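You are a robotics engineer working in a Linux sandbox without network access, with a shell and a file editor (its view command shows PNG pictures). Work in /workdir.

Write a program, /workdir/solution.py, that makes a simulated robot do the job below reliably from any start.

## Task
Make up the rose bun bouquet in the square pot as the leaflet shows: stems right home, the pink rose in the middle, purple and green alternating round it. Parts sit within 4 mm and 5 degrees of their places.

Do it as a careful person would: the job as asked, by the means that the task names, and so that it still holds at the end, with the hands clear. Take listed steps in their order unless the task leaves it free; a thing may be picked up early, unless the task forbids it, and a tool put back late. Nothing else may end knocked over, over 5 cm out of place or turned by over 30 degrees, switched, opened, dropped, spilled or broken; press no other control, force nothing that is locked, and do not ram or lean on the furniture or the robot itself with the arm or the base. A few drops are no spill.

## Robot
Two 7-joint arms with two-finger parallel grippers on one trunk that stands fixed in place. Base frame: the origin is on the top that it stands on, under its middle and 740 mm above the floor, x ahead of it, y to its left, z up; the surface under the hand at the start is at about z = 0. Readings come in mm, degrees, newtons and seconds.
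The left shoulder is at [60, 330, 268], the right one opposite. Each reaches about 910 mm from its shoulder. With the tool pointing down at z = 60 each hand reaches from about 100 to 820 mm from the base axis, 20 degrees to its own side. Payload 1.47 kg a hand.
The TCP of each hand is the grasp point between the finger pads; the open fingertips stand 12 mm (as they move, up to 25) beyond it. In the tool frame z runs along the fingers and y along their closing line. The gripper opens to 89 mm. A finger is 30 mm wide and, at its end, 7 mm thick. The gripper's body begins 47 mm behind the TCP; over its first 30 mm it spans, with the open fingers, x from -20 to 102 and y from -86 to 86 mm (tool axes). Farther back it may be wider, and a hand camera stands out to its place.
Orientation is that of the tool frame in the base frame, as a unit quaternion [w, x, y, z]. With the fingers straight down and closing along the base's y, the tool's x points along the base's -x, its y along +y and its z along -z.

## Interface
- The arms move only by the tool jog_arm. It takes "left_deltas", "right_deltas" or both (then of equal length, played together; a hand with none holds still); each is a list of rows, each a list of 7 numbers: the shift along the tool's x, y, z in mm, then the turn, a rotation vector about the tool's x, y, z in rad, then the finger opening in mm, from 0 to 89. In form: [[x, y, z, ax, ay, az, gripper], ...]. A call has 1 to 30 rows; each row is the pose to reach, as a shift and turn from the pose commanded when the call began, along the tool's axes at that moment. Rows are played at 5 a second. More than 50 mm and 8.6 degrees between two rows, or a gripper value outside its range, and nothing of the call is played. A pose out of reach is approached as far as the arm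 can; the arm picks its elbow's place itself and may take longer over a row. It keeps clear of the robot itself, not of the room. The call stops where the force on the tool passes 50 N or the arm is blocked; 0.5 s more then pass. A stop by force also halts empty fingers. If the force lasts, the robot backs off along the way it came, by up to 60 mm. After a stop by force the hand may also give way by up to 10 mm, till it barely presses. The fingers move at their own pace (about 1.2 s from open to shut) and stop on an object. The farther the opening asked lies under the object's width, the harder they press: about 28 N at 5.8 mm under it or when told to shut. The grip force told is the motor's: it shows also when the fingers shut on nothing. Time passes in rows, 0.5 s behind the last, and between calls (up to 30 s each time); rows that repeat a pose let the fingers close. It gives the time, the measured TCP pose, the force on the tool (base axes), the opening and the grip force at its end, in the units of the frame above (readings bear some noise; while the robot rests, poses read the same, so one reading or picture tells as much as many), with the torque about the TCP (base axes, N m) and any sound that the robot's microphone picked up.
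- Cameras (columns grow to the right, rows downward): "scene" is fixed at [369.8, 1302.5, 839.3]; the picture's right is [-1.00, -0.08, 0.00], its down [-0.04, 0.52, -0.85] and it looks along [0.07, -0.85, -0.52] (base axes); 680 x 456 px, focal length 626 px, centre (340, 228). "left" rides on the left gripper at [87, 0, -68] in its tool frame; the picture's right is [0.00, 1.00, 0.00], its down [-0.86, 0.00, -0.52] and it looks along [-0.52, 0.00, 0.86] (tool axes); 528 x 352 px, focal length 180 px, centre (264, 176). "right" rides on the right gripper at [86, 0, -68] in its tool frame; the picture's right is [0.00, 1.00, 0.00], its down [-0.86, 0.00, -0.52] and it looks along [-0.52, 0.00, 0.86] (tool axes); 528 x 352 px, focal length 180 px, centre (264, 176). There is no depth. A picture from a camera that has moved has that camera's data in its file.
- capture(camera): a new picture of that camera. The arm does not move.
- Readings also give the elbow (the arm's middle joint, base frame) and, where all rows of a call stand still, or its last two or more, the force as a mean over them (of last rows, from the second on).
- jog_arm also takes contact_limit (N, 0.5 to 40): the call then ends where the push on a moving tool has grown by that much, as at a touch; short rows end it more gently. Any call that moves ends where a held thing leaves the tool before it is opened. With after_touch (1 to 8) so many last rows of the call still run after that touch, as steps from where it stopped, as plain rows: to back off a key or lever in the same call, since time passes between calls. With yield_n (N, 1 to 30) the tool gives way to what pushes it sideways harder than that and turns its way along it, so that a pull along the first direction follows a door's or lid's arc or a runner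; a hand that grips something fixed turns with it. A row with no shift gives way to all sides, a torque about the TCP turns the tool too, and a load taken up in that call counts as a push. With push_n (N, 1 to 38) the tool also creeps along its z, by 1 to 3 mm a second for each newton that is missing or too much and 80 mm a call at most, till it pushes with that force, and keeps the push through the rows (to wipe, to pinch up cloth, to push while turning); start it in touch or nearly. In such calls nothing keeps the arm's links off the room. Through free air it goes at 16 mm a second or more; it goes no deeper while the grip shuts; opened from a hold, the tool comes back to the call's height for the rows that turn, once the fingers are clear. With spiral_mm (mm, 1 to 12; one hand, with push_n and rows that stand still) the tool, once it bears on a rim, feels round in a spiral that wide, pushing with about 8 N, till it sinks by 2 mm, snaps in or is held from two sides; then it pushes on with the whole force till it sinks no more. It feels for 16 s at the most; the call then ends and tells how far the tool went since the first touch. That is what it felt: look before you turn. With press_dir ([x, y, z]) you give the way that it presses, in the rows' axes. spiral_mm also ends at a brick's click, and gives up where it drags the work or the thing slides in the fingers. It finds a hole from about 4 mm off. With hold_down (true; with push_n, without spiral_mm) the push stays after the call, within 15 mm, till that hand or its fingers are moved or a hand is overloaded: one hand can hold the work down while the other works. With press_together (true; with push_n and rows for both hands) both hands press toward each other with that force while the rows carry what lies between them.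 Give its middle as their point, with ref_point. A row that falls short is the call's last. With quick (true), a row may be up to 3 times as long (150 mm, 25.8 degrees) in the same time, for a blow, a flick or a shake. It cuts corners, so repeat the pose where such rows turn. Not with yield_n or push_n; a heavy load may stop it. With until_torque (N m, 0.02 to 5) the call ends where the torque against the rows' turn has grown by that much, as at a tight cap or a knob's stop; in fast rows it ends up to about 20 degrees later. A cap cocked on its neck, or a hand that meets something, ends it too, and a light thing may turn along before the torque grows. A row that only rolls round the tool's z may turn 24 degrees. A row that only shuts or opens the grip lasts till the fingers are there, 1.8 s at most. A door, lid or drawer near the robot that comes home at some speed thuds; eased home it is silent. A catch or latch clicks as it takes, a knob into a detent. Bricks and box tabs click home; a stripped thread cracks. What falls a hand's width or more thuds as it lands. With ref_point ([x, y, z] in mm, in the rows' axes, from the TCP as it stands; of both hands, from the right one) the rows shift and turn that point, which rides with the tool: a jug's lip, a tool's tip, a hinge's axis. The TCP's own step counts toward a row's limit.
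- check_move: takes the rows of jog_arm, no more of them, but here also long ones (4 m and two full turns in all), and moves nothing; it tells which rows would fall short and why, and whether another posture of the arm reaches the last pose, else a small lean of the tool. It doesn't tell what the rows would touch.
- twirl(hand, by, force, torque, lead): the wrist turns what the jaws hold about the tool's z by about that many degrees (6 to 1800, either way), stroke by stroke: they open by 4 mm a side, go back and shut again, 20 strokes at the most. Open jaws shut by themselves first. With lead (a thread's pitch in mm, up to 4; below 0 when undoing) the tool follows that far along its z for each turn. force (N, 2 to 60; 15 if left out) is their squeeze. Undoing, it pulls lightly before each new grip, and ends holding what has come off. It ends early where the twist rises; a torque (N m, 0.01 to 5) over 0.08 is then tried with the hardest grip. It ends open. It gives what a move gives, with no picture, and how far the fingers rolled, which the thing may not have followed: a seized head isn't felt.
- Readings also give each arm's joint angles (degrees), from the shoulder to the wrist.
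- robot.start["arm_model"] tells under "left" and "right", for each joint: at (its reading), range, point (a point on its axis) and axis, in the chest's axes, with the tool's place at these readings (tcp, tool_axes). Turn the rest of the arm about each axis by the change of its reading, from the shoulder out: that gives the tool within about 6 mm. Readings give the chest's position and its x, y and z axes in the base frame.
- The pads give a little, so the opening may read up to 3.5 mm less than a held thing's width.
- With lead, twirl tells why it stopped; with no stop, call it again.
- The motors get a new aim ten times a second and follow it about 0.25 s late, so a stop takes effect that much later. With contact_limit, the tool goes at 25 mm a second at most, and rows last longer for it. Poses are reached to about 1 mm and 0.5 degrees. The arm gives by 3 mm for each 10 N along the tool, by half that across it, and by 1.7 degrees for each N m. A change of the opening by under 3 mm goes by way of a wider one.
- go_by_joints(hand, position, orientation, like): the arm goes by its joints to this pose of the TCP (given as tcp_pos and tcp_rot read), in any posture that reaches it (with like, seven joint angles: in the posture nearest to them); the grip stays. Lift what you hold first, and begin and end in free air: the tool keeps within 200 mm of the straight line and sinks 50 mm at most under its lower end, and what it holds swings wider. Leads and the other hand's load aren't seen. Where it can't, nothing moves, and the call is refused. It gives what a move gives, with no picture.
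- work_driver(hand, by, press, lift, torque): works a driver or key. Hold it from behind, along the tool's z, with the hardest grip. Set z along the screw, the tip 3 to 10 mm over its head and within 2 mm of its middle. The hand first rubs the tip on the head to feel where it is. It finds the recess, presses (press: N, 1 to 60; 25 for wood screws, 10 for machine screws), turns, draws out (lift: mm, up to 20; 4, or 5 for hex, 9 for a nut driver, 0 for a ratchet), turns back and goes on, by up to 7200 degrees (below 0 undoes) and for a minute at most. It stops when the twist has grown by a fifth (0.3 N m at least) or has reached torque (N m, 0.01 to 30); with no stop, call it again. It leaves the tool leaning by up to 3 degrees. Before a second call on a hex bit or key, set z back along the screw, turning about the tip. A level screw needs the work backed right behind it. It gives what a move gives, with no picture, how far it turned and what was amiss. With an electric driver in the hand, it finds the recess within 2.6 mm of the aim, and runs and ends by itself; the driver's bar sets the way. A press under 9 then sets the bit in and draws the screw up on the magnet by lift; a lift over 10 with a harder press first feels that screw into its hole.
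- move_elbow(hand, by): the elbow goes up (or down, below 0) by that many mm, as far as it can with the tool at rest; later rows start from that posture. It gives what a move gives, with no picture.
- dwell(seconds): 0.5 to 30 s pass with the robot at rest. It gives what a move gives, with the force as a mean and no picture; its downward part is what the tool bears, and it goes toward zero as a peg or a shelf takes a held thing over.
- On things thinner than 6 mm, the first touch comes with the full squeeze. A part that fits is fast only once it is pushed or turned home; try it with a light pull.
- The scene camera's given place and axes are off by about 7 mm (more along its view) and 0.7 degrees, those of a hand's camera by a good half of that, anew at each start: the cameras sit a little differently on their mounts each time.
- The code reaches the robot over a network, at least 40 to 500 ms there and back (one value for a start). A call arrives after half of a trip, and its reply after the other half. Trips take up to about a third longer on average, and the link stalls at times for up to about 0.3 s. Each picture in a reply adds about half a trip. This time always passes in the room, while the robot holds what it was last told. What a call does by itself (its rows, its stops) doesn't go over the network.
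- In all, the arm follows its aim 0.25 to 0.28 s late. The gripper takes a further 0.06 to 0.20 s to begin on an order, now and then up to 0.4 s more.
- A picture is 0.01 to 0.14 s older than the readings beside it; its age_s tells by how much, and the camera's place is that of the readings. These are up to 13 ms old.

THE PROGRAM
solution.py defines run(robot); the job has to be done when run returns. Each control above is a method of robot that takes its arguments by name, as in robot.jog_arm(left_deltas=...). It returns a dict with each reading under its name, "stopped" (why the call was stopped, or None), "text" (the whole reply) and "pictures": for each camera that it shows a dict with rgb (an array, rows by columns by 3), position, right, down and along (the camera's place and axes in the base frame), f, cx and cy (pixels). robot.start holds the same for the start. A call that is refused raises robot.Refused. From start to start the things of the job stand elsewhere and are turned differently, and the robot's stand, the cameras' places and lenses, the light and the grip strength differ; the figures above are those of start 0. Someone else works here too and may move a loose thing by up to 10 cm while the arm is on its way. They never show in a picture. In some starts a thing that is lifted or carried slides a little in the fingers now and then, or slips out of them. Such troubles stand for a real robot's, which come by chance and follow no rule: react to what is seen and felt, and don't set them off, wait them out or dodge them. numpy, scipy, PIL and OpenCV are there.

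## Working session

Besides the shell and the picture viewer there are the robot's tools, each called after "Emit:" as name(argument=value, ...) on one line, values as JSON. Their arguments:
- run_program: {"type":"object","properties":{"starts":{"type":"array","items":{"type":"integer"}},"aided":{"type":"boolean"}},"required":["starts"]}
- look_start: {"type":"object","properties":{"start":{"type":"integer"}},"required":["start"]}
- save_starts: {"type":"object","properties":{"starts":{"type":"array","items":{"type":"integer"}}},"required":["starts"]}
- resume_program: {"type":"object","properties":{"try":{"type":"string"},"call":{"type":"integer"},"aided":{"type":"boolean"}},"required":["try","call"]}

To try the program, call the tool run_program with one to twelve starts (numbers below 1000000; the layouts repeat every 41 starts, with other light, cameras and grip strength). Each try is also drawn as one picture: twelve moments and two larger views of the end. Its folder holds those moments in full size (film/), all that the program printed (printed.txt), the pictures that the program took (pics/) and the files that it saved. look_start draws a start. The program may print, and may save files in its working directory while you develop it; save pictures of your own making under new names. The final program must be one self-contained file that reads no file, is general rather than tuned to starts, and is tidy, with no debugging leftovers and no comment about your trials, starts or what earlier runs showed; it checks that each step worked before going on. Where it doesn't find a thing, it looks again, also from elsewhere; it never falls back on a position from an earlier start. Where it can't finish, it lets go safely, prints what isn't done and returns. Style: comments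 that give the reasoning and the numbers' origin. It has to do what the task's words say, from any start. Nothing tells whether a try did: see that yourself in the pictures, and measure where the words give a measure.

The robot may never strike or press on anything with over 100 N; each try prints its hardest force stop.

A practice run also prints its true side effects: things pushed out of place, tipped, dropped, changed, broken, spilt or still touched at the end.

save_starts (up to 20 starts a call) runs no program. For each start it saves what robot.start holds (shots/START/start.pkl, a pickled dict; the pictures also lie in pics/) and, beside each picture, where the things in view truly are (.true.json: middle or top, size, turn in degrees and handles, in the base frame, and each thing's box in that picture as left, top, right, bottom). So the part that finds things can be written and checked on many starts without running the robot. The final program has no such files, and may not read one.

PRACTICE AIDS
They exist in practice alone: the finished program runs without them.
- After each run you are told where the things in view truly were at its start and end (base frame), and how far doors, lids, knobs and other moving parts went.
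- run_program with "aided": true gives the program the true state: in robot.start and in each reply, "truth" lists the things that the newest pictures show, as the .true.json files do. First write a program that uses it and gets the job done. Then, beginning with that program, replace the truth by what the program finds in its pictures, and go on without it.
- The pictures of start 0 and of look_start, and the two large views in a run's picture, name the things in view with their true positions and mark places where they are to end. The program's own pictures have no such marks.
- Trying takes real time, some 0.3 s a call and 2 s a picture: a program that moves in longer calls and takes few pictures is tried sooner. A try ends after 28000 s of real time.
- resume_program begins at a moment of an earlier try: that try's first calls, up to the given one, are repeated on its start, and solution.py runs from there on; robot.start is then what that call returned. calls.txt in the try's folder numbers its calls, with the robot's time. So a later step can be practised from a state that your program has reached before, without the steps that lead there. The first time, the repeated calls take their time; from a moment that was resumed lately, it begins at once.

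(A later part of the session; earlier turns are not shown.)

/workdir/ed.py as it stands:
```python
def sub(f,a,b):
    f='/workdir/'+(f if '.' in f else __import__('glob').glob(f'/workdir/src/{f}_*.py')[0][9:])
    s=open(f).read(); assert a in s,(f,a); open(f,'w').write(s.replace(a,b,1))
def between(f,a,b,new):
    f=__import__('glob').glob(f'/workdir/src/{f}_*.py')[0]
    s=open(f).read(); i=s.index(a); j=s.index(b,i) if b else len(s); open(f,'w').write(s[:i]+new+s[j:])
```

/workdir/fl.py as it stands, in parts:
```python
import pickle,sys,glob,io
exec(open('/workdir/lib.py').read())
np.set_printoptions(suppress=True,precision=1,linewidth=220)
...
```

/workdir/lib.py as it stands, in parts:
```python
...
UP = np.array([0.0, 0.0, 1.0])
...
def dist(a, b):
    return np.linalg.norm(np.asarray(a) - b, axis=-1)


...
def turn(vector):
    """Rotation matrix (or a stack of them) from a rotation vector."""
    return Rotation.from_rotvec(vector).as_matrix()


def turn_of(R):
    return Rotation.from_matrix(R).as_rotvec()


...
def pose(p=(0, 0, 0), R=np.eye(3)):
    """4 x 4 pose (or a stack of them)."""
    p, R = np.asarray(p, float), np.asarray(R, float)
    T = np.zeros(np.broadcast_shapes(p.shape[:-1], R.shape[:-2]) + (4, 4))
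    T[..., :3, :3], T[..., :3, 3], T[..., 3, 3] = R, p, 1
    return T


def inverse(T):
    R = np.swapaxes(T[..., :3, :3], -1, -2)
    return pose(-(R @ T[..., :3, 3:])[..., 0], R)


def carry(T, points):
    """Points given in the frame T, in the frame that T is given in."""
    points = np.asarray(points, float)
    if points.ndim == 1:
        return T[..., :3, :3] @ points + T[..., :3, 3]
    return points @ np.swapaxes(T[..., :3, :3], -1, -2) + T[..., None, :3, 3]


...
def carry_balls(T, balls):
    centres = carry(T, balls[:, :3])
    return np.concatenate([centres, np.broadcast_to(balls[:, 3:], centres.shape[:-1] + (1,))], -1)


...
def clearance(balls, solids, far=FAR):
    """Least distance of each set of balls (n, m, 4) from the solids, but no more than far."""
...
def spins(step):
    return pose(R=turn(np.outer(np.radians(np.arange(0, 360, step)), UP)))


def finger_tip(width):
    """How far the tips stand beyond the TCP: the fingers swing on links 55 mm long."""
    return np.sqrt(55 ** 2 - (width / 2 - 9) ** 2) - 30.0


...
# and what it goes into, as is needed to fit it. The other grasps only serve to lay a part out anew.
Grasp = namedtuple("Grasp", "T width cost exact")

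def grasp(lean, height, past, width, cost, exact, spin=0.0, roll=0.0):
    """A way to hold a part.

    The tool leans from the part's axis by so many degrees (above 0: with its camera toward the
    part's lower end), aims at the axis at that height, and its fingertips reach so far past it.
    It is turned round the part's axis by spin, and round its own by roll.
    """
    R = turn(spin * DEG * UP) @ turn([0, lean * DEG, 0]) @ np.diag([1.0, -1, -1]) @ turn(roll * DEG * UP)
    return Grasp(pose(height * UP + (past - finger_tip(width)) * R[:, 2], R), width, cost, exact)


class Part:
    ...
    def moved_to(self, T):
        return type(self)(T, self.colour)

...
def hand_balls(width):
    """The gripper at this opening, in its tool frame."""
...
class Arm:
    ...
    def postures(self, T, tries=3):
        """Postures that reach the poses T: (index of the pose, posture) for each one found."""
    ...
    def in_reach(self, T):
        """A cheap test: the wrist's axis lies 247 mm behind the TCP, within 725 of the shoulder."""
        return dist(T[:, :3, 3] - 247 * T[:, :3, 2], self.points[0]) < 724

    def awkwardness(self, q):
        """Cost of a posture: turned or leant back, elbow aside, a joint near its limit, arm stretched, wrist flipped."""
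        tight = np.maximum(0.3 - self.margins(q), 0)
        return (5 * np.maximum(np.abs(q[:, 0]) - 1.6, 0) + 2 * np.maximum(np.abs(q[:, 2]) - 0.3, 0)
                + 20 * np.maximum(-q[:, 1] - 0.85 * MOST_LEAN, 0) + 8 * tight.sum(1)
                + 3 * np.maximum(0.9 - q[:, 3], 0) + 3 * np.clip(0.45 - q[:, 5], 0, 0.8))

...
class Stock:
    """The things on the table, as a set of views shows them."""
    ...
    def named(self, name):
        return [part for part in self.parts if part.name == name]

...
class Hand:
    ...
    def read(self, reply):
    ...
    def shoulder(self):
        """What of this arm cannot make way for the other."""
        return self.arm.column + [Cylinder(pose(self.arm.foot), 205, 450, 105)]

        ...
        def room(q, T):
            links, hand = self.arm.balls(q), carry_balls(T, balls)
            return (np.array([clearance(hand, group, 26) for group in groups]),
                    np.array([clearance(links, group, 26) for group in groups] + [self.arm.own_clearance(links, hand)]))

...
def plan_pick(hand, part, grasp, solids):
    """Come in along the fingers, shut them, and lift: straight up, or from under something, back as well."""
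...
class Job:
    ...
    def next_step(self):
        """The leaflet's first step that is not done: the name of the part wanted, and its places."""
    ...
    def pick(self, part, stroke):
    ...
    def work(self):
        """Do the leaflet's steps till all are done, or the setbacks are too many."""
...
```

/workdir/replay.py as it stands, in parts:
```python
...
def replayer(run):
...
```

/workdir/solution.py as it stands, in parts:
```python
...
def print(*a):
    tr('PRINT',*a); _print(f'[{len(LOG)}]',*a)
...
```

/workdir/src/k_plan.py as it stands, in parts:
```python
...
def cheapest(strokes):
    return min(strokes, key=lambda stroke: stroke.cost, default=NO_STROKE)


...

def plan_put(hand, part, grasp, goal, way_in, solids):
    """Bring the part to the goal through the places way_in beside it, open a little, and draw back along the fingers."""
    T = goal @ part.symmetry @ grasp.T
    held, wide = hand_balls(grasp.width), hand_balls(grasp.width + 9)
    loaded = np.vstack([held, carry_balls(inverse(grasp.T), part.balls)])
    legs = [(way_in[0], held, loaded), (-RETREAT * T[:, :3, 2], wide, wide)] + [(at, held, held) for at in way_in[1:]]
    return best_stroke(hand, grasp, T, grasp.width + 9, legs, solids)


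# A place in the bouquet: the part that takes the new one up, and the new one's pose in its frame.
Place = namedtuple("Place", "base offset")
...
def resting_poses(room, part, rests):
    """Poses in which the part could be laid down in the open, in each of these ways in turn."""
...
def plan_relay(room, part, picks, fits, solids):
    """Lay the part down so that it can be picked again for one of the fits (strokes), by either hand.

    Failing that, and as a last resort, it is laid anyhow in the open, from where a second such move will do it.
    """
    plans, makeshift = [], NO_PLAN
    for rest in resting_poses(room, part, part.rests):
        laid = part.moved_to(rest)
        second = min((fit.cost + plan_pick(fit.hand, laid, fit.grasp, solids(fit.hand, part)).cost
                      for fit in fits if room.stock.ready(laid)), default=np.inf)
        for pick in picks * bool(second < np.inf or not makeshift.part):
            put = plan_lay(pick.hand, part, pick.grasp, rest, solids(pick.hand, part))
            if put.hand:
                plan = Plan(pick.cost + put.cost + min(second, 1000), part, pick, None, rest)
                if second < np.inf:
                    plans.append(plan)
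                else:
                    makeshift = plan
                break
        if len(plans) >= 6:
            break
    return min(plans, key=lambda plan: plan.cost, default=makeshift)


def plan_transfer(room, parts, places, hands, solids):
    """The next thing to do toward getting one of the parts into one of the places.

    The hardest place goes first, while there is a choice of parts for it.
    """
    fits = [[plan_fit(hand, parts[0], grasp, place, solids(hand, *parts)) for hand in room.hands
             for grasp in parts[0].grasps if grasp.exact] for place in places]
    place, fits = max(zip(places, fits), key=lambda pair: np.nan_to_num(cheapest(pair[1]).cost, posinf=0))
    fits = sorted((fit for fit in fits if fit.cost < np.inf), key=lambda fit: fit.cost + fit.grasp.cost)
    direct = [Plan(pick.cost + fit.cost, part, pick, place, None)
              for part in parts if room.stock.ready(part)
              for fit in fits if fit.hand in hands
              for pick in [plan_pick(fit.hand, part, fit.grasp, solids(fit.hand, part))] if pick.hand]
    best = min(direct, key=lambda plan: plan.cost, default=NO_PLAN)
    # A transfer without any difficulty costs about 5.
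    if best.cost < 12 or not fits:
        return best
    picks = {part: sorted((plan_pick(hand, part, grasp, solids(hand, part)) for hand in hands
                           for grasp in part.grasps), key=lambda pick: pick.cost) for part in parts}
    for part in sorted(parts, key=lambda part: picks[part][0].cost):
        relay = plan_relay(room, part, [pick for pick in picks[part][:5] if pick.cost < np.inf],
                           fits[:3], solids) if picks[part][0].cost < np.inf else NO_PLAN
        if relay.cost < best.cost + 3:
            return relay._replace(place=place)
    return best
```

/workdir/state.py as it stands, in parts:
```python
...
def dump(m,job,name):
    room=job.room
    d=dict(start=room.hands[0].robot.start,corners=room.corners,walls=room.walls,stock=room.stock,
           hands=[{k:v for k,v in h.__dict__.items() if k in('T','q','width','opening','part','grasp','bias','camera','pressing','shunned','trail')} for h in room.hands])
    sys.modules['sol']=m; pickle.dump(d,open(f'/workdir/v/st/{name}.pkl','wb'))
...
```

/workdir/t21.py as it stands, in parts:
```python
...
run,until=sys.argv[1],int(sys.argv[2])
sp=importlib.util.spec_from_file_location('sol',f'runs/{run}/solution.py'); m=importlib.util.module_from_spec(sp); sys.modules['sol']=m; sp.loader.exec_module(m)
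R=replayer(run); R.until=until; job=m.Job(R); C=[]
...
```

```bash
cd /workdir; grep -v '  pic' runs/022_start27/trace.txt | cut -c1-260 | grep -E "survey|plan_transfer|PRINT|fit stem [24]" | tail -50; cat t2.py
```

```text
[390]     fit stem 2 A 0.97/160 moved [-0.7 -0.  -1.2] 2.2 err [-1.5 -0.3 -1.1] tilt 22.0/22
[390]     fit stem 2 A 0.95/64 moved [ 0.6  0.2 -0.5] 0.6 err [ 0.2  1.2 -0.2] tilt 22.6/22
[390] plan_transfer -> NONE 0.5s
[398]     fit stem 2 A 0.93/72 moved [-0.3 -0.   1.5] 1.0 err [-0.7  0.   0. ] tilt 77.6/78
[398]     fit stem 2 A 0.93/72 moved [-0.3 -0.   1.5] 1.0 err [-0.7  0.   0. ] tilt 77.6/78
[398] PRINT Setback: there is no way to get a stem into its place.
[398] plan_transfer -> NONE 0.5s
[404]     fit stem 2 A 0.98/97 moved [-0.8  2.2  7.6] 4.9 err [-1.1  1.3  4.2] tilt 72.8/78
[404]     fit stem 2 A 0.98/97 moved [-0.8  2.2  7.6] 4.9 err [-1.1  1.3  4.2] tilt 72.8/78
[404] PRINT Setback: there is no way to get a stem into its place.
[404] plan_transfer -> NONE 0.5s
[410]     fit stem 2 A 0.96/92 moved [ 0.7 -1.4 -3.8] 2.2 err [-0.8  0.3  2. ] tilt 75.0/78
[410]     fit stem 2 A 0.96/92 moved [ 0.7 -1.4 -3.8] 2.2 err [-0.8  0.3  2. ] tilt 75.0/78
[410] PRINT Setback: there is no way to get a stem into its place.
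[448] survey -> 14 views, walls 2, missing [] hol*[549. 277. 141.] pot*[549. 277.  50.] ste*[491. 279. 154.] ste*[547. 220. 154.] ste*[606. 275. 154.] ste[862. 388.  23.] gre[ 328. -116.   25.] gre[226. -16.  24.] pur[436.  -9.  25.] pur[317.  82.  22.] pin[35
[452]     fit stem 2 A 0.84/129 moved [-0.6  0.1 -1.2] 1.3 err [-0.8 -1.1 -0.8] tilt 22.8/22
[452]     fit stem 2 A 0.94/87 moved [-0.2 -0.4 -1.4] 1.3 err [-1.   0.2 -1.1] tilt 22.6/22
[452]     fit stem 2 A 0.98/113 moved [ 0.7 -0.4 -1.6] 0.7 err [-1.   0.3 -1.4] tilt 22.2/22
[457]     fit stem 2 A 0.93/134 moved [ 0.  -0.6 -0.9] 0.8 err [-0.4 -0.  -0.6] tilt 22.5/22
[457]     fit stem 2 A 0.82/165 moved [-0.4  0.2 -1.3] 2.2 err [-0.6 -1.3 -1. ] tilt 22.3/22
[457]     fit stem 2 A 0.99/103 moved [ 0.6 -0.2 -1.2] 3.1 err [-0.9 -0.5 -0.9] tilt 22.3/22
[457] plan_transfer -> NONE 0.5s
[463]     fit stem 2 A 0.94/354 moved [ 1.4 -1.5  0.2] 5.1 err [ 0.  -1.  -0.5] tilt 77.6/78
[463]     fit stem 2 A 0.94/354 moved [ 1.4 -1.5  0.2] 5.1 err [ 0.  -1.  -0.5] tilt 77.6/78
[463] PRINT Setback: there is no way to get a stem into its place.
[463] plan_transfer -> NONE 0.5s
[468]     fit stem 2 A 0.91/353 moved [-0.6  0.8  0.2] 0.4 err [-0.6 -0.1 -0.5] tilt 77.3/78
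[468]     fit stem 2 A 0.91/353 moved [-0.6  0.8  0.2] 0.4 err [-0.6 -0.1 -0.5] tilt 77.3/78
[468] PRINT Setback: there is no way to get a stem into its place.
[468] plan_transfer -> NONE 0.4s
[472]     fit stem 2 A 0.96/333 moved [ 0.1 -0.2 -0.1] 1.2 err [-0.6 -0.3 -0.2] tilt 77.8/78
[472]     fit stem 2 A 0.96/333 moved [ 0.1 -0.2 -0.1] 1.2 err [-0.6 -0.3 -0.2] tilt 77.8/78
[472] PRINT Setback: there is no way to get a stem into its place.
[512] survey -> 14 views, walls 2, missing [] hol*[549. 278. 141.] pot*[549. 278.  50.] ste*[492. 280. 154.] ste*[547. 220. 154.] ste*[607. 276. 154.] ste[863. 388.  24.] gre[ 327. -115.   24.] gre[226. -16.  24.] pur[317.  82.  22.] pur[436.  -9.  27.] pin[34
[517]     fit stem 2 A 1.00/102 moved [-0.2 -0.1 -1.1] 1.7 err [-0.7 -0.3 -1.1] tilt 21.7/22
[517]     fit stem 2 A 0.98/117 moved [-0.1 -0.5 -1.3] 0.4 err [-0.2  0.2 -1.2] tilt 22.1/22
[517]     fit stem 2 A 1.00/174 moved [ 0.6 -0.6 -1.3] 0.7 err [-0.7  0.3 -1. ] tilt 22.2/22
[517] plan_transfer -> NONE 0.5s
[521]     fit stem 2 A 0.98/353 moved [-0.3  0.   1.3] 5.0 err [-0.9  0.3  0.6] tilt 77.5/78
[521]     fit stem 2 A 0.98/353 moved [-0.3  0.   1.3] 5.0 err [-0.9  0.3  0.6] tilt 77.5/78
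[521] PRINT Setback: there is no way to get a stem into its place.
[521] plan_transfer -> NONE 0.5s
[526]     fit stem 2 A 0.99/388 moved [ 0.2 -0.4 -0.4] 6.8 err [-0.7  0.1  0.5] tilt 77.9/78
[526]     fit stem 2 A 0.99/388 moved [ 0.2 -0.4 -0.4] 6.8 err [-0.7  0.1  0.5] tilt 77.9/78
[526] PRINT Setback: there is no way to get a stem into its place.
[526] plan_transfer -> NONE 0.5s
[532]     fit stem 2 A 0.94/339 moved [-0.   0.1 -0.6] 2.0 err [-0.7  0.1 -0.1] tilt 77.9/78
[532]     fit stem 2 A 0.94/339 moved [-0.   0.1 -0.6] 2.0 err [-0.7  0.1 -0.1] tilt 77.9/78
[532] PRINT Setback: there is no way to get a stem into its place.
[536] PRINT Not done: 1 x stem, 2 x green rose, 2 x purple rose, 1 x pink rose.
from fake import *
import sys
def truth_stock(s,truth):
    parts,fix,walls=truth_parts(truth); st=Stock.__new__(Stock); st.parts=parts
    g=lambda n:[pose(np.array(t['centre'])*[1,1,0],turn(UP*t['yaw']*DEG)) for t in truth if n in t['name']]
    st.board=g('board')[0]; lf=g('leaflet'); rk=g('rack')
    if not rk:
        sm=[p for p in parts if p.name=='stem' and p.tilt<.1]
    st.fixtures=[leaflet_solid(lf[0],8) if lf else Cylinder(pose([2e3,0,0]),0,1,1),Box(st.board@pose(4*UP),BOARD_HALF),Box(rk[0]@pose(20*UP),np.add(RACK_HALF,(2,1,0))) if rk else Cylinder(pose([2e3,0,0]),0,1,1)]
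    st.rack=st.fixtures[2]
    B=st.board; c=np.mean([p.centre for p in parts],0)*[1,1,0]; n=B[:3,1]*np.sign(B[:3,1]@c); e=B[:3,0]
    st.corners=np.array([c+a*e+b*n for a,b in((-750,-380),(750,-380),(750,330),(-750,330))])
    return st,walls
if __name__=='__main__':
  for s in map(int,sys.argv[1:]):
    t0=time.time(); F=Fake(s); job=Job(F); room=job.room; room.stock,room.walls=truth_stock(s,F.start['truth']); st=room.stock; out=[]
    pot=st.named('pot')[0]; k=plan_slide(room,pot)
    if k.hand: pot.T=shifted(pot.T,k.way_out); out.append(f'slide{k.way_out} {k.cost:.1f} {np.degrees(k.q).round()}')
    for it in range(20):
        step=job.next_step()
        if not step: break
        parts=[p for p in st.named(step[0]) if p.seat is None]
        pl=plan_transfer(room,parts,step[1],room.hands,lambda h,*but:room.solids(*but)+h.other.shoulder())
        if not pl.part:
            out.append(f'NONE-{step[0]}{[p.centre.round() for p in parts]}'); pl=Plan(0,parts[0],None,step[1][0],None)
        else: out.append(f"{step[0][0]}{pl.cost:.0f}{pl.pick.hand.name[0]}{np.degrees(np.arctan2(-pl.pick.grasp.T[2,0],-pl.pick.grasp.T[2,2])):.0f}{'r' if pl.pick.grasp.width<10 else ''}{'>' if pl.rest is not None else ''}")
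        if pl.rest is not None: pl.part.T=pl.rest
        elif step[0]=='holder': pl.part.T=pl.place.base.T@IN_POT; st.seat(pl.part,np.eye(4)); st.seat(pl.place.base,inverse(IN_POT))
        else: st.seat(pl.part,pl.place.base.seat@pl.place.offset)
    print(s,' '.join(out),round(time.time()-t0),flush=True)
```

View /workdir/runs/022_start27/film.png

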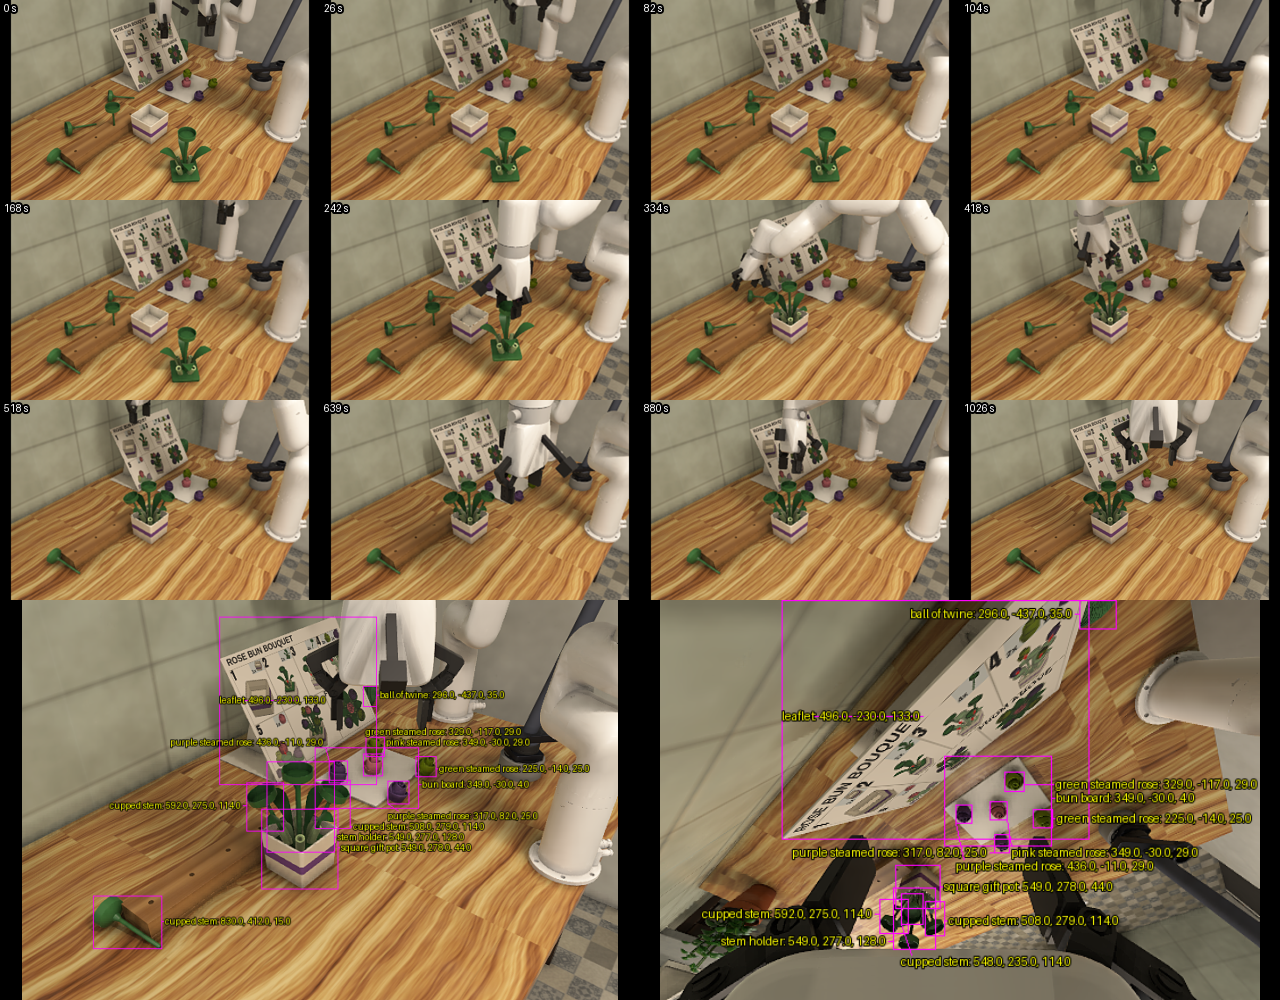

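```bash
cd /workdir && grep -v '  pic' runs/022_start27/trace.txt | cut -c1-330 | grep -E "survey|plan_transfer|PRINT" | head -24; cat > sv.py <<'E'
# sv.py run call : replay and pickle the room (for offline planning) as v/room/<run>_<call>.pkl ; load(f)
import sys,pickle,importlib.util,os,io
if __name__=='__main__':
    from replay import replayer
    run,until=sys.argv[1],int(sys.argv[2])
    sp=importlib.util.spec_from_file_location('sol',f'runs/{run}/solution.py'); m=importlib.util.module_from_spec(sp); sys.modules['sol']=m; sp.loader.exec_module(m)
    R=replayer(run); R.until=until; job=m.Job(R)
    try: job.work()
    except R.Stop: pass
    except Exception as e: print('EXC',repr(e))
    for h in job.room.hands: h.robot=None
    for v in job.room.views: v.maps={}; v.drawn_for=None; v.far=None
    os.makedirs('v/room',exist_ok=True); pickle.dump(job,open(f'v/room/{run}_{until}.pkl','wb'))
else:
    exec(open('/workdir/lib.py').read()); np.set_printoptions(suppress=True,precision=1,linewidth=220); G=globals()
    class U(pickle.Unpickler):
        def find_class(s,mod,n): return G[n] if mod=='sol' else super().find_class(mod,n)
    def load(f): return U(open(f'/workdir/v/room/{f}.pkl','rb')).load()
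E
python3 sv.py 022_start27 463 && cat > t23.py <<'E'
from sv import *
job=load('022_start27_463'); room=job.room; st=room.stock
p=[p for p in st.named('stem') if p.seat is None][0]; h=room.hands[0]
print(p.T, st.rack.T, [(w.normals,w.offsets) for w in room.walls], st.corners)
solids=room.solids(p)
for g in p.grasps:
    T=p.T@p.symmetry@g.T; r=h.arm.in_reach(T)
    wide=hand_balls(g.width+9)
    gaps=np.array([clearance(carry_balls(T,wide),[s],15) for s in solids])
    gap=gaps.min(0); k=np.where(r,gap,-99).argmax()
    ok=r&(gap>2); i,q=h.arm.postures(T[ok],8)
    print(f"{np.degrees(np.arctan2(-g.T[2,0],-g.T[2,2])):.0f}/{g.width}",'reach',r.sum(),'free',(gap>2).sum(),'both',ok.sum(),'ik',len(set(i)),'best gap in reach',gap[k].round(1),type(solids[gaps[:,k].argmin()]).__name__,gaps[:,k].argmin(), 'wrist dist of free', dist(T[gap>2][:,:3,3]-247*T[gap>2][:,:3,2],h.arm.points[0]).round()[:8],plan_pick(h,p,g,solids).cost)
E
python3 t23.py
```

```text
[91] survey -> 34 views, walls 2, missing ['stem'] hol[459. 477.  95.] pot[548. 279.  50.] ste[677. 261. 108.] ste[839. 244.  24.] ste[694.  45.  24.] gre[ 328. -116.   26.] gre[226. -16.  24.] pur[317.  82.  22.] pur[435.  -9.  27.] pin[350. -31.  26.] 103.9s
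[91] plan_transfer -> holder [459.4 477.3  95.1] cost 4.7 left -0/53 open 71 direct 1.0s
[100] plan_transfer -> holder [459.6 477.   95. ] cost 6.6 left -0/53 open 71 direct 1.1s
[121] plan_transfer -> stem [676.6 261.3 107.7] cost 5.5 left 15/53 open 71 direct 2.2s
[128] plan_transfer -> stem [677.2 261.9 107.7] cost 7.4 left 15/53 open 71 direct 0.8s
[151] plan_transfer -> stem [694.3  45.1  24.1] cost 10.2 left -78/53 open 71 relay [516.  654.6   2.8] 3.7s
[158] plan_transfer -> stem [694.1  43.8  24. ] cost 12.5 left -78/53 open 71 relay [365.9 232.9   2.8] 2.0s
[172] plan_transfer -> stem [348.9 329.1  24.1] cost 5.1 left 35/53 open 71 direct 1.7s
[177] plan_transfer -> stem [343.7 330.3  24.3] cost 6.8 left 35/53 open 71 direct 0.8s
[201] plan_transfer -> stem [839.3 243.5  24.1] cost 10.3 left -100/53 open 71 relay [493.5 756.9   2.8] 2.0s
[207] plan_transfer -> stem [839.8 242.1  23.8] cost 12.7 left 100/53 open 71 relay [625.  477.8   2.8] 2.0s
[220] plan_transfer -> stem [549.6 539.9  24.1] cost 5.0 left 35/53 open 71 direct 1.0s
[225] plan_transfer -> stem [547.2 538.6  23.7] cost 7.2 left 35/53 open 71 direct 0.7s
[249] PRINT Setback: the stem is not to be found.
[287] survey -> 14 views, walls 2, missing [] hol*[549. 277. 141.] pot*[549. 277.  50.] ste*[491. 280. 154.] ste*[546. 220. 154.] ste*[606. 275. 154.] ste[861. 387.  24.] gre[ 328. -116.   26.] gre[226. -16.  24.] pur[436.  -9.  27.] pur[317.  82.  22.] pin[350. -31.  26.] 13.3s
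[299] plan_transfer -> NONE 0.5s
[304] PRINT Setback: there is no way to get a stem into its place.
[304] plan_transfer -> NONE 0.5s
[308] PRINT Setback: there is no way to get a stem into its place.
[380] survey -> 22 views, walls 2, missing [] hol*[549. 277. 141.] pot*[549. 277.  50.] ste*[492. 279. 154.] ste*[547. 220. 154.] ste*[606. 275. 154.] ste[863. 387.  23.] gre[226. -16.  24.] gre[ 328. -116.   25.] pur[317.  82.  22.] pur[436.  -9.  27.] pin[350. -31.  25.] 21.7s
[390] plan_transfer -> NONE 0.5s
[398] PRINT Setback: there is no way to get a stem into its place.
[398] plan_transfer -> NONE 0.5s
[404] PRINT Setback: there is no way to get a stem into its place.
[0] Setback: the stem is not to be found.
[0] Setback: there is no way to get a stem into its place.
[0] Setback: there is no way to get a stem into its place.
[0] Setback: there is no way to get a stem into its place.
[0] Setback: there is no way to get a stem into its place.
[0] Setback: there is no way to get a stem into its place.
[0] Setback: there is no way to get a stem into its place.
[[ -0.2  -0.6   0.8 785. ]
 [  0.1  -0.8  -0.6 444.6]
 [  1.    0.    0.2   2.1]
 [  0.    0.    0.    1. ]] [[  0.7  -0.7   0.  708. ]
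 [  0.7   0.7   0.  293. ]
 [  0.    0.    1.   20. ]
 [  0.    0.    0.    1. ]] [(array([[ 0.7,  0.7, -0. ]]), array([-346.1])), (array([[-0.7,  0.7, -0. ]]), array([-643.4]))] [[-344.   -4.    0.]
 [ 288. -636.    0.]
 [1348.  424.    0.]
 [ 716. 1056.    0.]]
-0/53 reach 0 free 0 both 0 ik 0 best gap in reach -17.7 Convex 0 wrist dist of free [] inf
15/53 reach 0 free 0 both 0 ik 0 best gap in reach -6.9 Balls 11 wrist dist of free [] inf
25/53 reach 0 free 0 both 0 ik 0 best gap in reach -8.8 Balls 11 wrist dist of free [] inf
35/53 reach 0 free 1 both 0 ik 0 best gap in reach -8.1 Balls 11 wrist dist of free [940.] inf
45/53 reach 0 free 0 both 0 ik 0 best gap in reach -3.1 Balls 11 wrist dist of free [] inf
58/53 reach 0 free 1 both 0 ik 0 best gap in reach 1.0 Box 9 wrist dist of free [858.] inf
78/53 reach 2 free 3 both 0 ik 0 best gap in reach -10.3 Convex 0 wrist dist of free [810. 783. 760.] inf
100/53 reach 10 free 0 both 0 ik 0 best gap in reach -3.9 Box 9 wrist dist of free [] inf
-60/53 reach 0 free 1 both 0 ik 0 best gap in reach -146.5 Convex 0 wrist dist of free [850.] inf
-78/53 reach 2 free 3 both 0 ik 0 best gap in reach -10.3 Convex 0 wrist dist of free [810. 783. 760.] inf
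-100/53 reach 10 free 0 both 0 ik 0 best gap in reach -3.9 Box 9 wrist dist of free [] inf
-120/53 reach 14 free 0 both 0 ik 0 best gap in reach -7.4 Box 9 wrist dist of free [] inf
62/7 reach 0 free 0 both 0 ik 0 best gap in reach -15.2 Box 9 wrist dist of free [] inf
62/7 reach 0 free 0 both 0 ik 0 best gap in reach -17.8 Box 9 wrist dist of free [] inf
78/7 reach 8 free 0 both 0 ik 0 best gap in reach -19.7 Box 9 wrist dist of free [] inf
78/7 reach 6 free 0 both 0 ik 0 best gap in reach -18.7 Box 9 wrist dist of free [] inf
78/7 reach 9 free 0 both 0 ik 0 best gap in reach -19.7 Box 9 wrist dist of free [] inf
98/7 reach 12 free 0 both 0 ik 0 best gap in reach -16.1 Box 9 wrist dist of free [] inf
98/7 reach 12 free 0 both 0 ik 0 best gap in reach -14.5 Box 9 wrist dist of free [] inf
98/7 reach 12 free 0 both 0 ik 0 best gap in reach -17.2 Box 9 wrist dist of free [] inf
-62/7 reach 0 free 0 both 0 ik 0 best gap in reach -167.1 Convex 0 wrist dist of free [] inf
-62/7 reach 0 free 0 both 0 ik 0 best gap in reach -174.8 Convex 0 wrist dist of free [] inf
-78/7 reach 8 free 0 both 0 ik 0 best gap in reach -19.7 Box 9 wrist dist of free [] inf
-78/7 reach 6 free 0 both 0 ik 0 best gap in reach -18.7 Box 9 wrist dist of free [] inf
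-78/7 reach 9 free 0 both 0 ik 0 best gap in reach -19.7 Box 9 wrist dist of free [] inf
-98/7 reach 12 free 0 both 0 ik 0 best gap in reach -16.1 Box 9 wrist dist of free [] inf
-98/7 reach 12 free 0 both 0 ik 0 best gap in reach -14.5 Box 9 wrist dist of free [] inf
-98/7 reach 12 free 0 both 0 ik 0 best gap in reach -17.2 Box 9 wrist dist of free [] inf
-115/7 reach 14 free 0 both 0 ik 0 best gap in reach -15.8 Box 9 wrist dist of free [] inf
-135/7 reach 18 free 0 both 0 ik 0 best gap in reach -13.2 Box 9 wrist dist of free [] inf
-150/7 reach 20 free 0 both 0 ik 0 best gap in reach -18.3 Convex 0 wrist dist of free [] inf
0/15.5 reach 4 free 1 both 0 ik 0 best gap in reach -6.7 Box 9 wrist dist of free [840.] inf
0/15.5 reach 4 free 1 both 0 ik 0 best gap in reach -6.7 Box 9 wrist dist of free [840.] inf
```

```bash
cd /workdir && cat > t24.py <<'E'
from sv import *
job=load('022_start27_463'); room=job.room; st=room.stock
p=[p for p in st.named('stem') if p.seat is None][0]; h=room.hands[0]
solids=room.solids(p)
print(carry(inverse(st.rack.T),carry(p.T,np.outer([0,50,90,115],UP))))
res=[]
for lean,height,past,roll,play in product(range(70,150,10),(104,108.5,114,119),(-6,0,5,11),(0,15,-15,30,-30),(9,)):
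    g=grasp(lean,height,past,53,0,False,roll=roll)
    T=p.T@spins(5)@g.T; T=T[h.arm.in_reach(T)]
    if not len(T): continue
    gap=clearance(carry_balls(T,hand_balls(53+play)),solids,15); T=T[gap>1]; gap=gap[gap>1]
    i,q=h.arm.postures(T,6)
    if len(i): k=gap[i].argmax(); res.append((gap[i][k].round(1),lean,height,past,roll,play,h.arm.awkwardness(q)[k].round(1),np.degrees(np.arcsin(T[i[k],2,1])).round()))
for r in sorted(res,reverse=True)[:40]: print(*r)
print(len(res))
E
python3 t24.py
```

```text
[[160.6  55.6 -17.9]
 [168.5   7.4  -7.2]
 [174.8 -31.2   1.5]
 [178.8 -55.3   6.8]]
15.0 110 119 -6 -30 9 0.8 -16.0
15.0 110 114 -6 -30 9 0.6 -16.0
15.0 100 119 5 -15 9 1.2 4.0
15.0 100 119 5 -30 9 2.8 -2.0
15.0 100 119 0 -15 9 1.0 4.0
15.0 100 119 0 -30 9 2.7 -2.0
15.0 100 119 -6 -15 9 0.9 4.0
15.0 100 119 -6 -30 9 2.5 -2.0
15.0 100 114 5 -30 9 2.6 -2.0
15.0 100 114 0 -30 9 2.4 -2.0
15.0 100 114 -6 -30 9 2.3 -2.0
15.0 90 119 -6 -15 9 2.6 15.0
15.0 90 119 -6 -30 9 1.9 14.0
15.0 90 114 -6 -15 9 2.4 15.0
15.0 90 114 -6 -30 9 1.6 14.0
15.0 90 108.5 -6 -30 9 1.4 14.0
15.0 90 104 -6 -30 9 2.3 10.0
14.9 100 108.5 0 -30 9 3.0 -7.0
14.9 100 108.5 -6 -30 9 2.7 -7.0
14.6 100 108.5 5 -30 9 2.4 -2.0
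13.9 90 119 0 -30 9 2.1 14.0
13.7 90 114 0 -15 9 2.5 15.0
13.1 110 114 0 -30 9 0.1 -11.0
12.8 90 114 0 -30 9 1.8 14.0
12.0 110 119 0 -30 9 1.0 -16.0
11.9 110 119 0 -15 9 1.6 -8.0
11.8 110 119 5 -15 9 1.3 -8.0
11.7 110 119 -6 -15 9 1.4 -8.0
11.7 110 108.5 -6 -30 9 0.4 -16.0
11.7 90 119 -6 0 9 1.0 24.0
11.6 90 108.5 0 -30 9 1.6 14.0
11.5 100 119 11 -30 9 3.1 -2.0
11.5 90 119 0 -15 9 2.4 20.0
11.2 90 108.5 -6 -15 9 1.8 25.0
11.1 120 119 -6 -30 9 0.0 -20.0
10.9 120 114 -6 -30 9 0.1 -15.0
10.8 110 108.5 0 -30 9 0.0 -11.0
10.8 100 114 5 -15 9 0.9 4.0
10.8 100 104 -6 -30 9 2.4 -7.0
10.7 90 108.5 0 -15 9 2.3 15.0
162
```

```bash
cd /workdir && cat > e_.py <<'E'
from ed import *
sub('c','Grasp = namedtuple("Grasp", "T width cost exact")','Grasp = namedtuple("Grasp", "T width past cost exact")')
sub('c','''    return Grasp(pose(height * UP + (past - finger_tip(width)) * R[:, 2], R), width, cost, exact)
''','''    return Grasp(pose(height * UP + (past - finger_tip(width)) * R[:, 2], R), width, past, cost, exact)


def varied(held, rng):
    """A grasp a little beside that one: the pads are 30 mm wide, and 4 mm past the middle still holds."""
    aim = pose((finger_tip(held.width) - held.past) * UP)
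    tilt = pose(R=turn(rng.uniform(-1, 1, 3) * np.radians([5, 12, 10])))
    shift = pose([rng.uniform(-8, 8), 0, -rng.uniform() * max(held.past - 4, 0)])
    return held._replace(T=held.T @ aim @ tilt @ shift @ inverse(aim), cost=held.cost + 2, exact=False)
''')
between('k','    picks = {part: sorted((plan_pick','    return best\n\n\n','''    picks = {part: plan_picks(part, part.grasps, hands, solids) for part in parts}
    for part in sorted(parts, key=lambda part: cheapest(picks[part]).cost):
        # Where it is hemmed in or hardly in reach, a few mm or degrees may make the difference.
        for _ in range(20):
            if cheapest(picks[part]).cost < 10:
                break
            picks[part] += plan_picks(part, [varied(grasp, room.rng) for grasp in part.grasps], hands, solids)
        relay = plan_relay(room, part, sorted(picks[part], key=lambda pick: pick.cost)[:5], fits[:3], solids)
        if relay.cost < best.cost + 3:
            return relay._replace(place=place)
''')
sub('k','''def plan_put(''','''def plan_picks(part, grasps, hands, solids):
    """The picks that can be done; solids(hand, part) tells what is in a hand's way."""
    picks = (plan_pick(hand, part, grasp, solids(hand, part)) for hand in hands for grasp in grasps)
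    return [pick for pick in picks if pick.hand]


def plan_put(''')
sub('k','''    for rest in resting_poses(room, part, part.rests):
''','''    for rest in resting_poses(room, part, part.rests) if picks else ():
''')
E
python3 e_.py && ./build.sh dev.py && tail -45 src/k_plan.py && cat > t23.py <<'E'
from sv import *
import time
job=load('022_start27_463'); room=job.room; st=room.stock
p=[p for p in st.named('stem') if p.seat is None][0]
for i in range(4):
    t=time.time(); pl=plan_transfer(room,[p],job.next_step()[1],room.hands,lambda h,*but:room.solids(*but)+h.other.shoulder())
    print(pl.cost,pl.pick.cost,pl.pick.opening,pl.pick.T[:3],np.degrees(pl.pick.q),time.time()-t)
E
python3 t23.py; python3 surveys.py 022_start27; python3 svtest.py v/sv/022_start27*
```

```text
                      for fit in fits if room.stock.ready(laid)), default=np.inf)
        for pick in picks * bool(second < np.inf or not makeshift.part):
            put = plan_lay(pick.hand, part, pick.grasp, rest, solids(pick.hand, part))
            if put.hand:
                plan = Plan(pick.cost + put.cost + min(second, 1000), part, pick, None, rest)
                if second < np.inf:
                    plans.append(plan)
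                else:
                    makeshift = plan
                break
        if len(plans) >= 6:
            break
    return min(plans, key=lambda plan: plan.cost, default=makeshift)


def plan_transfer(room, parts, places, hands, solids):
    """The next thing to do toward getting one of the parts into one of the places.

    The hardest place goes first, while there is a choice of parts for it.
    """
    fits = [[plan_fit(hand, parts[0], grasp, place, solids(hand, *parts)) for hand in room.hands
             for grasp in parts[0].grasps if grasp.exact] for place in places]
    place, fits = max(zip(places, fits), key=lambda pair: np.nan_to_num(cheapest(pair[1]).cost, posinf=0))
    fits = sorted((fit for fit in fits if fit.cost < np.inf), key=lambda fit: fit.cost + fit.grasp.cost)
    direct = [Plan(pick.cost + fit.cost, part, pick, place, None)
              for part in parts if room.stock.ready(part)
              for fit in fits if fit.hand in hands
              for pick in [plan_pick(fit.hand, part, fit.grasp, solids(fit.hand, part))] if pick.hand]
    best = min(direct, key=lambda plan: plan.cost, default=NO_PLAN)
    # A transfer without any difficulty costs about 5.
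    if best.cost < 12 or not fits:
        return best
    picks = {part: plan_picks(part, part.grasps, hands, solids) for part in parts}
    for part in sorted(parts, key=lambda part: cheapest(picks[part]).cost):
        # Where it is hemmed in or hardly in reach, a few mm or degrees may make the difference.
        for _ in range(20):
            if cheapest(picks[part]).cost < 10:
                break
            picks[part] += plan_picks(part, [varied(grasp, room.rng) for grasp in part.grasps], hands, solids)
        relay = plan_relay(room, part, sorted(picks[part], key=lambda pick: pick.cost)[:5], fits[:3], solids)
        if relay.cost < best.cost + 3:
            return relay._replace(place=place)
    return best


022_start27 [(91, 34), (287, 14), (380, 22), (448, 14), (512, 14)]
022_start27_287 14 12s [] hol* 0 pot* 1 ste* 1 ste* 1 ste* 2 ste 2(0.58/158) gre 2(0.99/255) gre 2(0.99/335) pur 2(1.00/330) pur 1(0.99/286) pin 2(0.99/343)
       bun board 1/0 stem rack 2/0
022_start27_380 22 9s [] hol* 0 pot* 1 ste* 0 ste* 1 ste* 2 ste 1(0.65/409) gre 2(0.98/484) gre 3(1.00/245) pur 1(1.00/378) pur 2(1.00/329) pin 2(0.99/340)
       bun board 2/0 stem rack 3/-0
022_start27_448 14 7s [] hol* 1 pot* 1 ste* 1 ste* 1 ste* 2 ste 2(0.63/239) gre 3(0.99/255) gre 2(0.98/324) pur 3(1.00/268) pur 1(0.99/351) pin 1(1.00/372)
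       bun board 2/0 stem rack 2/0
022_start27_512 14 7s [] hol* 1 pot* 1 ste* 0 ste* 1 ste* 2 ste 1(0.75/260) gre 4(1.00/210) gre 2(0.99/319) pur 2(0.99/342) pur 2(0.93/334) pin 4(0.99/262)
       bun board 1/0
022_start27_91 34 25s ['stem'] hol 1(0.75/2825) pot 1(0.63/1660) ste 5(0.63/799) ste 2(0.62/1368) gre 3(0.99/760) gre 2(0.97/760) pur 2(0.99/902) pur 2(1.00/830) pin 2(0.98/833)
       bun board 1/0Traceback (most recent call last):
  File "/workdir/t23.py", line 3, in <module>
    job=load('022_start27_463'); room=job.room; st=room.stock
  File "/workdir/sv.py", line 18, in load
    def load(f): return U(open(f'/workdir/v/room/{f}.pkl','rb')).load()
                        ~~~~~~~~~~~~~~~~~~~~~~~~~~~~~~~~~~~~~~~~~~~~~^^
TypeError: Grasp.__new__() missing 1 required positional argument: 'exact'
```

```bash
cd /workdir && sed -i "s/def find_class(s,mod,n): return G\[n\] if mod=='sol' else super().find_class(mod,n)/def find_class(s,mod,n): return OldGrasp if n=='Grasp' else G[n] if mod=='sol' else super().find_class(mod,n)/" sv.py && sed -i "s/^    class U(pickle.Unpickler):/    class OldGrasp(Grasp):\n        def __new__(c,*a): return Grasp(*(a if len(a)==5 else a[:2]+(11,)+a[2:]))\n    class U(pickle.Unpickler):/" sv.py && python3 t23.py; cat > t25.py <<'E'
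from surveys import *
f=sys.argv[1]; V,corners,truth=load(f)
print([(np.round(c.mount[:3,3],1),np.degrees(turn_of(c.mount[:3,:3])).round(2)) for c in dict.fromkeys(v.camera for v in V)])
_fit=Stock.fit
def fit_(self,part,views,*a,**k):
    r=_fit(self,part,views,*a,**k)
    if part.name=='stem': print('   fit',part.centre,f'tilt {np.degrees(part.tilt):.0f}','->',part.moved_to(r.T).centre,carry(r.T,57.5*UP),len(views),f'{r.share:.2f}/{r.seen}')
    return r
Stock.fit=fit_
_sg=stalk_guesses
def stalk_guesses(views,blob,*a): print('blob',blob); return _sg(views,blob,*a)
print([(t['centre'],t['tilt']) for t in truth if 'cupped' in t['name']])
S=Stock(V,corners,np.array([[60,330,0],[60,-330,0.]]))
E
python3 t25.py v/sv/022_start27_91.pkl | head -70
```

```text
16.367843012815204 9.120165763912631 71 [[ -0.7   0.5   0.4 866.8]
 [  0.6   0.8   0.1 376. ]
 [ -0.3   0.3  -0.9  43.2]] [  4.8  53.3 -11.3  68.7   9.4  32.1 136.1] 1.7872555255889893
14.199592368575573 6.895222135035348 71 [[  0.7  -0.4   0.5 867.2]
 [ -0.5  -0.9  -0.  377.9]
 [  0.4  -0.3  -0.9  41.4]] [  7.7  52.  -16.   74.3  29.   26.3 -52.9] 1.4576702117919922
16.03524967680891 8.763363687363253 71 [[ -0.8   0.5   0.4 865.6]
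 [  0.6   0.8   0.2 378.2]
 [ -0.2   0.3  -0.9  39.3]] [  8.3  58.1 -16.7  59.5   7.1  41.2 144.9] 1.4941699504852295
15.95092329553355 8.695573584517707 71 [[ -0.8   0.5   0.4 865.4]
 [  0.5   0.9  -0.1 381.7]
 [ -0.4   0.1  -0.9  41.8]] [  4.8  56.9 -19.2  61.9  36.6  42.3 125.6] 1.4181866645812988
[(array([ 1.1, -4. ,  1.6]), array([-0.1,  0.2, -0. ])), (array([ 5.4,  1.3, -6.2]), array([-0. ,  0.3, -0.5]))]
[([830.0, 412.0, 15.0], 78), ([802.0, 225.0, 15.0], 78), ([678.0, 262.0, 66.0], 1), ([653.0, 40.0, 15.0], 78)]
   fit [676. 264. 109.] tilt 0 -> [676.6 261.3 107.6] [675.2 257.7  65.3] 32 0.62/803
   fit [675.6 263.5 109. ] tilt 6 -> [676.5 261.2 107.8] [675.1 257.4  65.4] 32 0.62/804
   fit [674.8 256.1 109.9] tilt 32 -> [676.4 260.8 108. ] [675.2 256.6  65.8] 32 0.61/803
   fit [840.6 241.6  23.7] tilt 78 -> [839.4 243.5  24.2] [802.5 226.   12.5] 27 0.48/716
   fit [836.2 246.2  32.8] tilt 69 -> [839.1 243.5  24.6] [802.4 225.9  12.4] 28 0.48/724
   fit [840.7 246.3  24.2] tilt 83 -> [839.3 243.6  24.2] [802.4 226.   12.8] 27 0.49/714
   fit [695.1  43.7  23.7] tilt 78 -> [694.3  45.1  24. ] [653.3  41.2  13.5] 30 0.62/1368
   fit [695.3  43.5  28.1] tilt 72 -> [694.3  45.1  24.1] [653.3  41.2  13.6] 30 0.62/1369
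   fit [690.1  48.3  29.1] tilt 81 -> [694.2  45.1  24.2] [653.1  41.2  13.8] 30 0.62/1367
   fit [ 285.  -441.2   52.2] tilt 62 -> [ 283.6 -447.    47.4] [ 277.5 -483.9   27.1] 29 0.39/460
   fit [ 285.2 -441.4   52.5] tilt 66 -> [ 283.6 -447.3   47.6] [ 277.6 -485.2   29.2] 29 0.36/482
   fit [1076.  409.  149.] tilt 0 -> [1075.4  406.9  150. ] [1074.3  402.7  107.7] 13 0.22/135
   fit [1076.  409.  149.] tilt 0 -> [1075.4  406.9  150. ] [1074.3  402.7  107.7] 13 0.22/135
   fit [1111.  394.  144.] tilt 0 -> [1108.3  393.5  139.6] [1112.9  393.2   97.3] 7 0.23/114
   fit [1111.  394.  109.] tilt 0 -> [1112.2  394.1  110.2] [1109.8  394.4   67.8] 4 0.21/132
   fit [1123.8  397.6  134.9] tilt 31 -> [1124.8  396.9  137.3] [1144.7  385.1  101.7] 4 0.36/73
   fit [1091.  424.  134.] tilt 0 -> [1092.3  425.7  134.2] [1089.1  426.7   91.8] 6 0.14/128
   fit [1085.6  433.5  109. ] tilt 6 -> [1087.8  437.6  109.7] [1080.1  436.9   67.9] 5 0.19/139
   fit [1095.1  428.1  120.7] tilt 44 -> [1097.5  430.   123.4] [1127.1  421.1   94.3] 5 0.40/63
   fit [1126.  419.  104.] tilt 0 -> [1123.7  420.5   99. ] [1130.  422.   57.] 3 0.13/113
   fit [1138.6  413.7   99.6] tilt 26 -> [1137.5  413.6   98. ] [1159.3  411.7   61.6] 2 0.19/83
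   fit [1140.9  419.3   96.5] tilt 55 -> [1141.1  418.3   97.6] [1176.1  422.5   73.9] 2 0.32/57
   fit [1210.9  386.2   52.4] tilt 64 -> [1210.9  386.2   52.4] [1245.5  402.2   33.6] 0 0.00/0
   fit [1207.3  374.8   49.6] tilt 87 -> [1207.3  374.8   49.6] [1216.7  416.2   47.2] 0 0.00/0
   fit [1179.2  356.3   85.5] tilt 41 -> [1177.6  351.6   86.6] [1204.6  363.    55.9] 2 0.32/90
   fit [1182.2  363.9  101.8] tilt 57 -> [1181.6  359.6  104. ] [1191.5  393.9   81. ] 2 0.22/78
```

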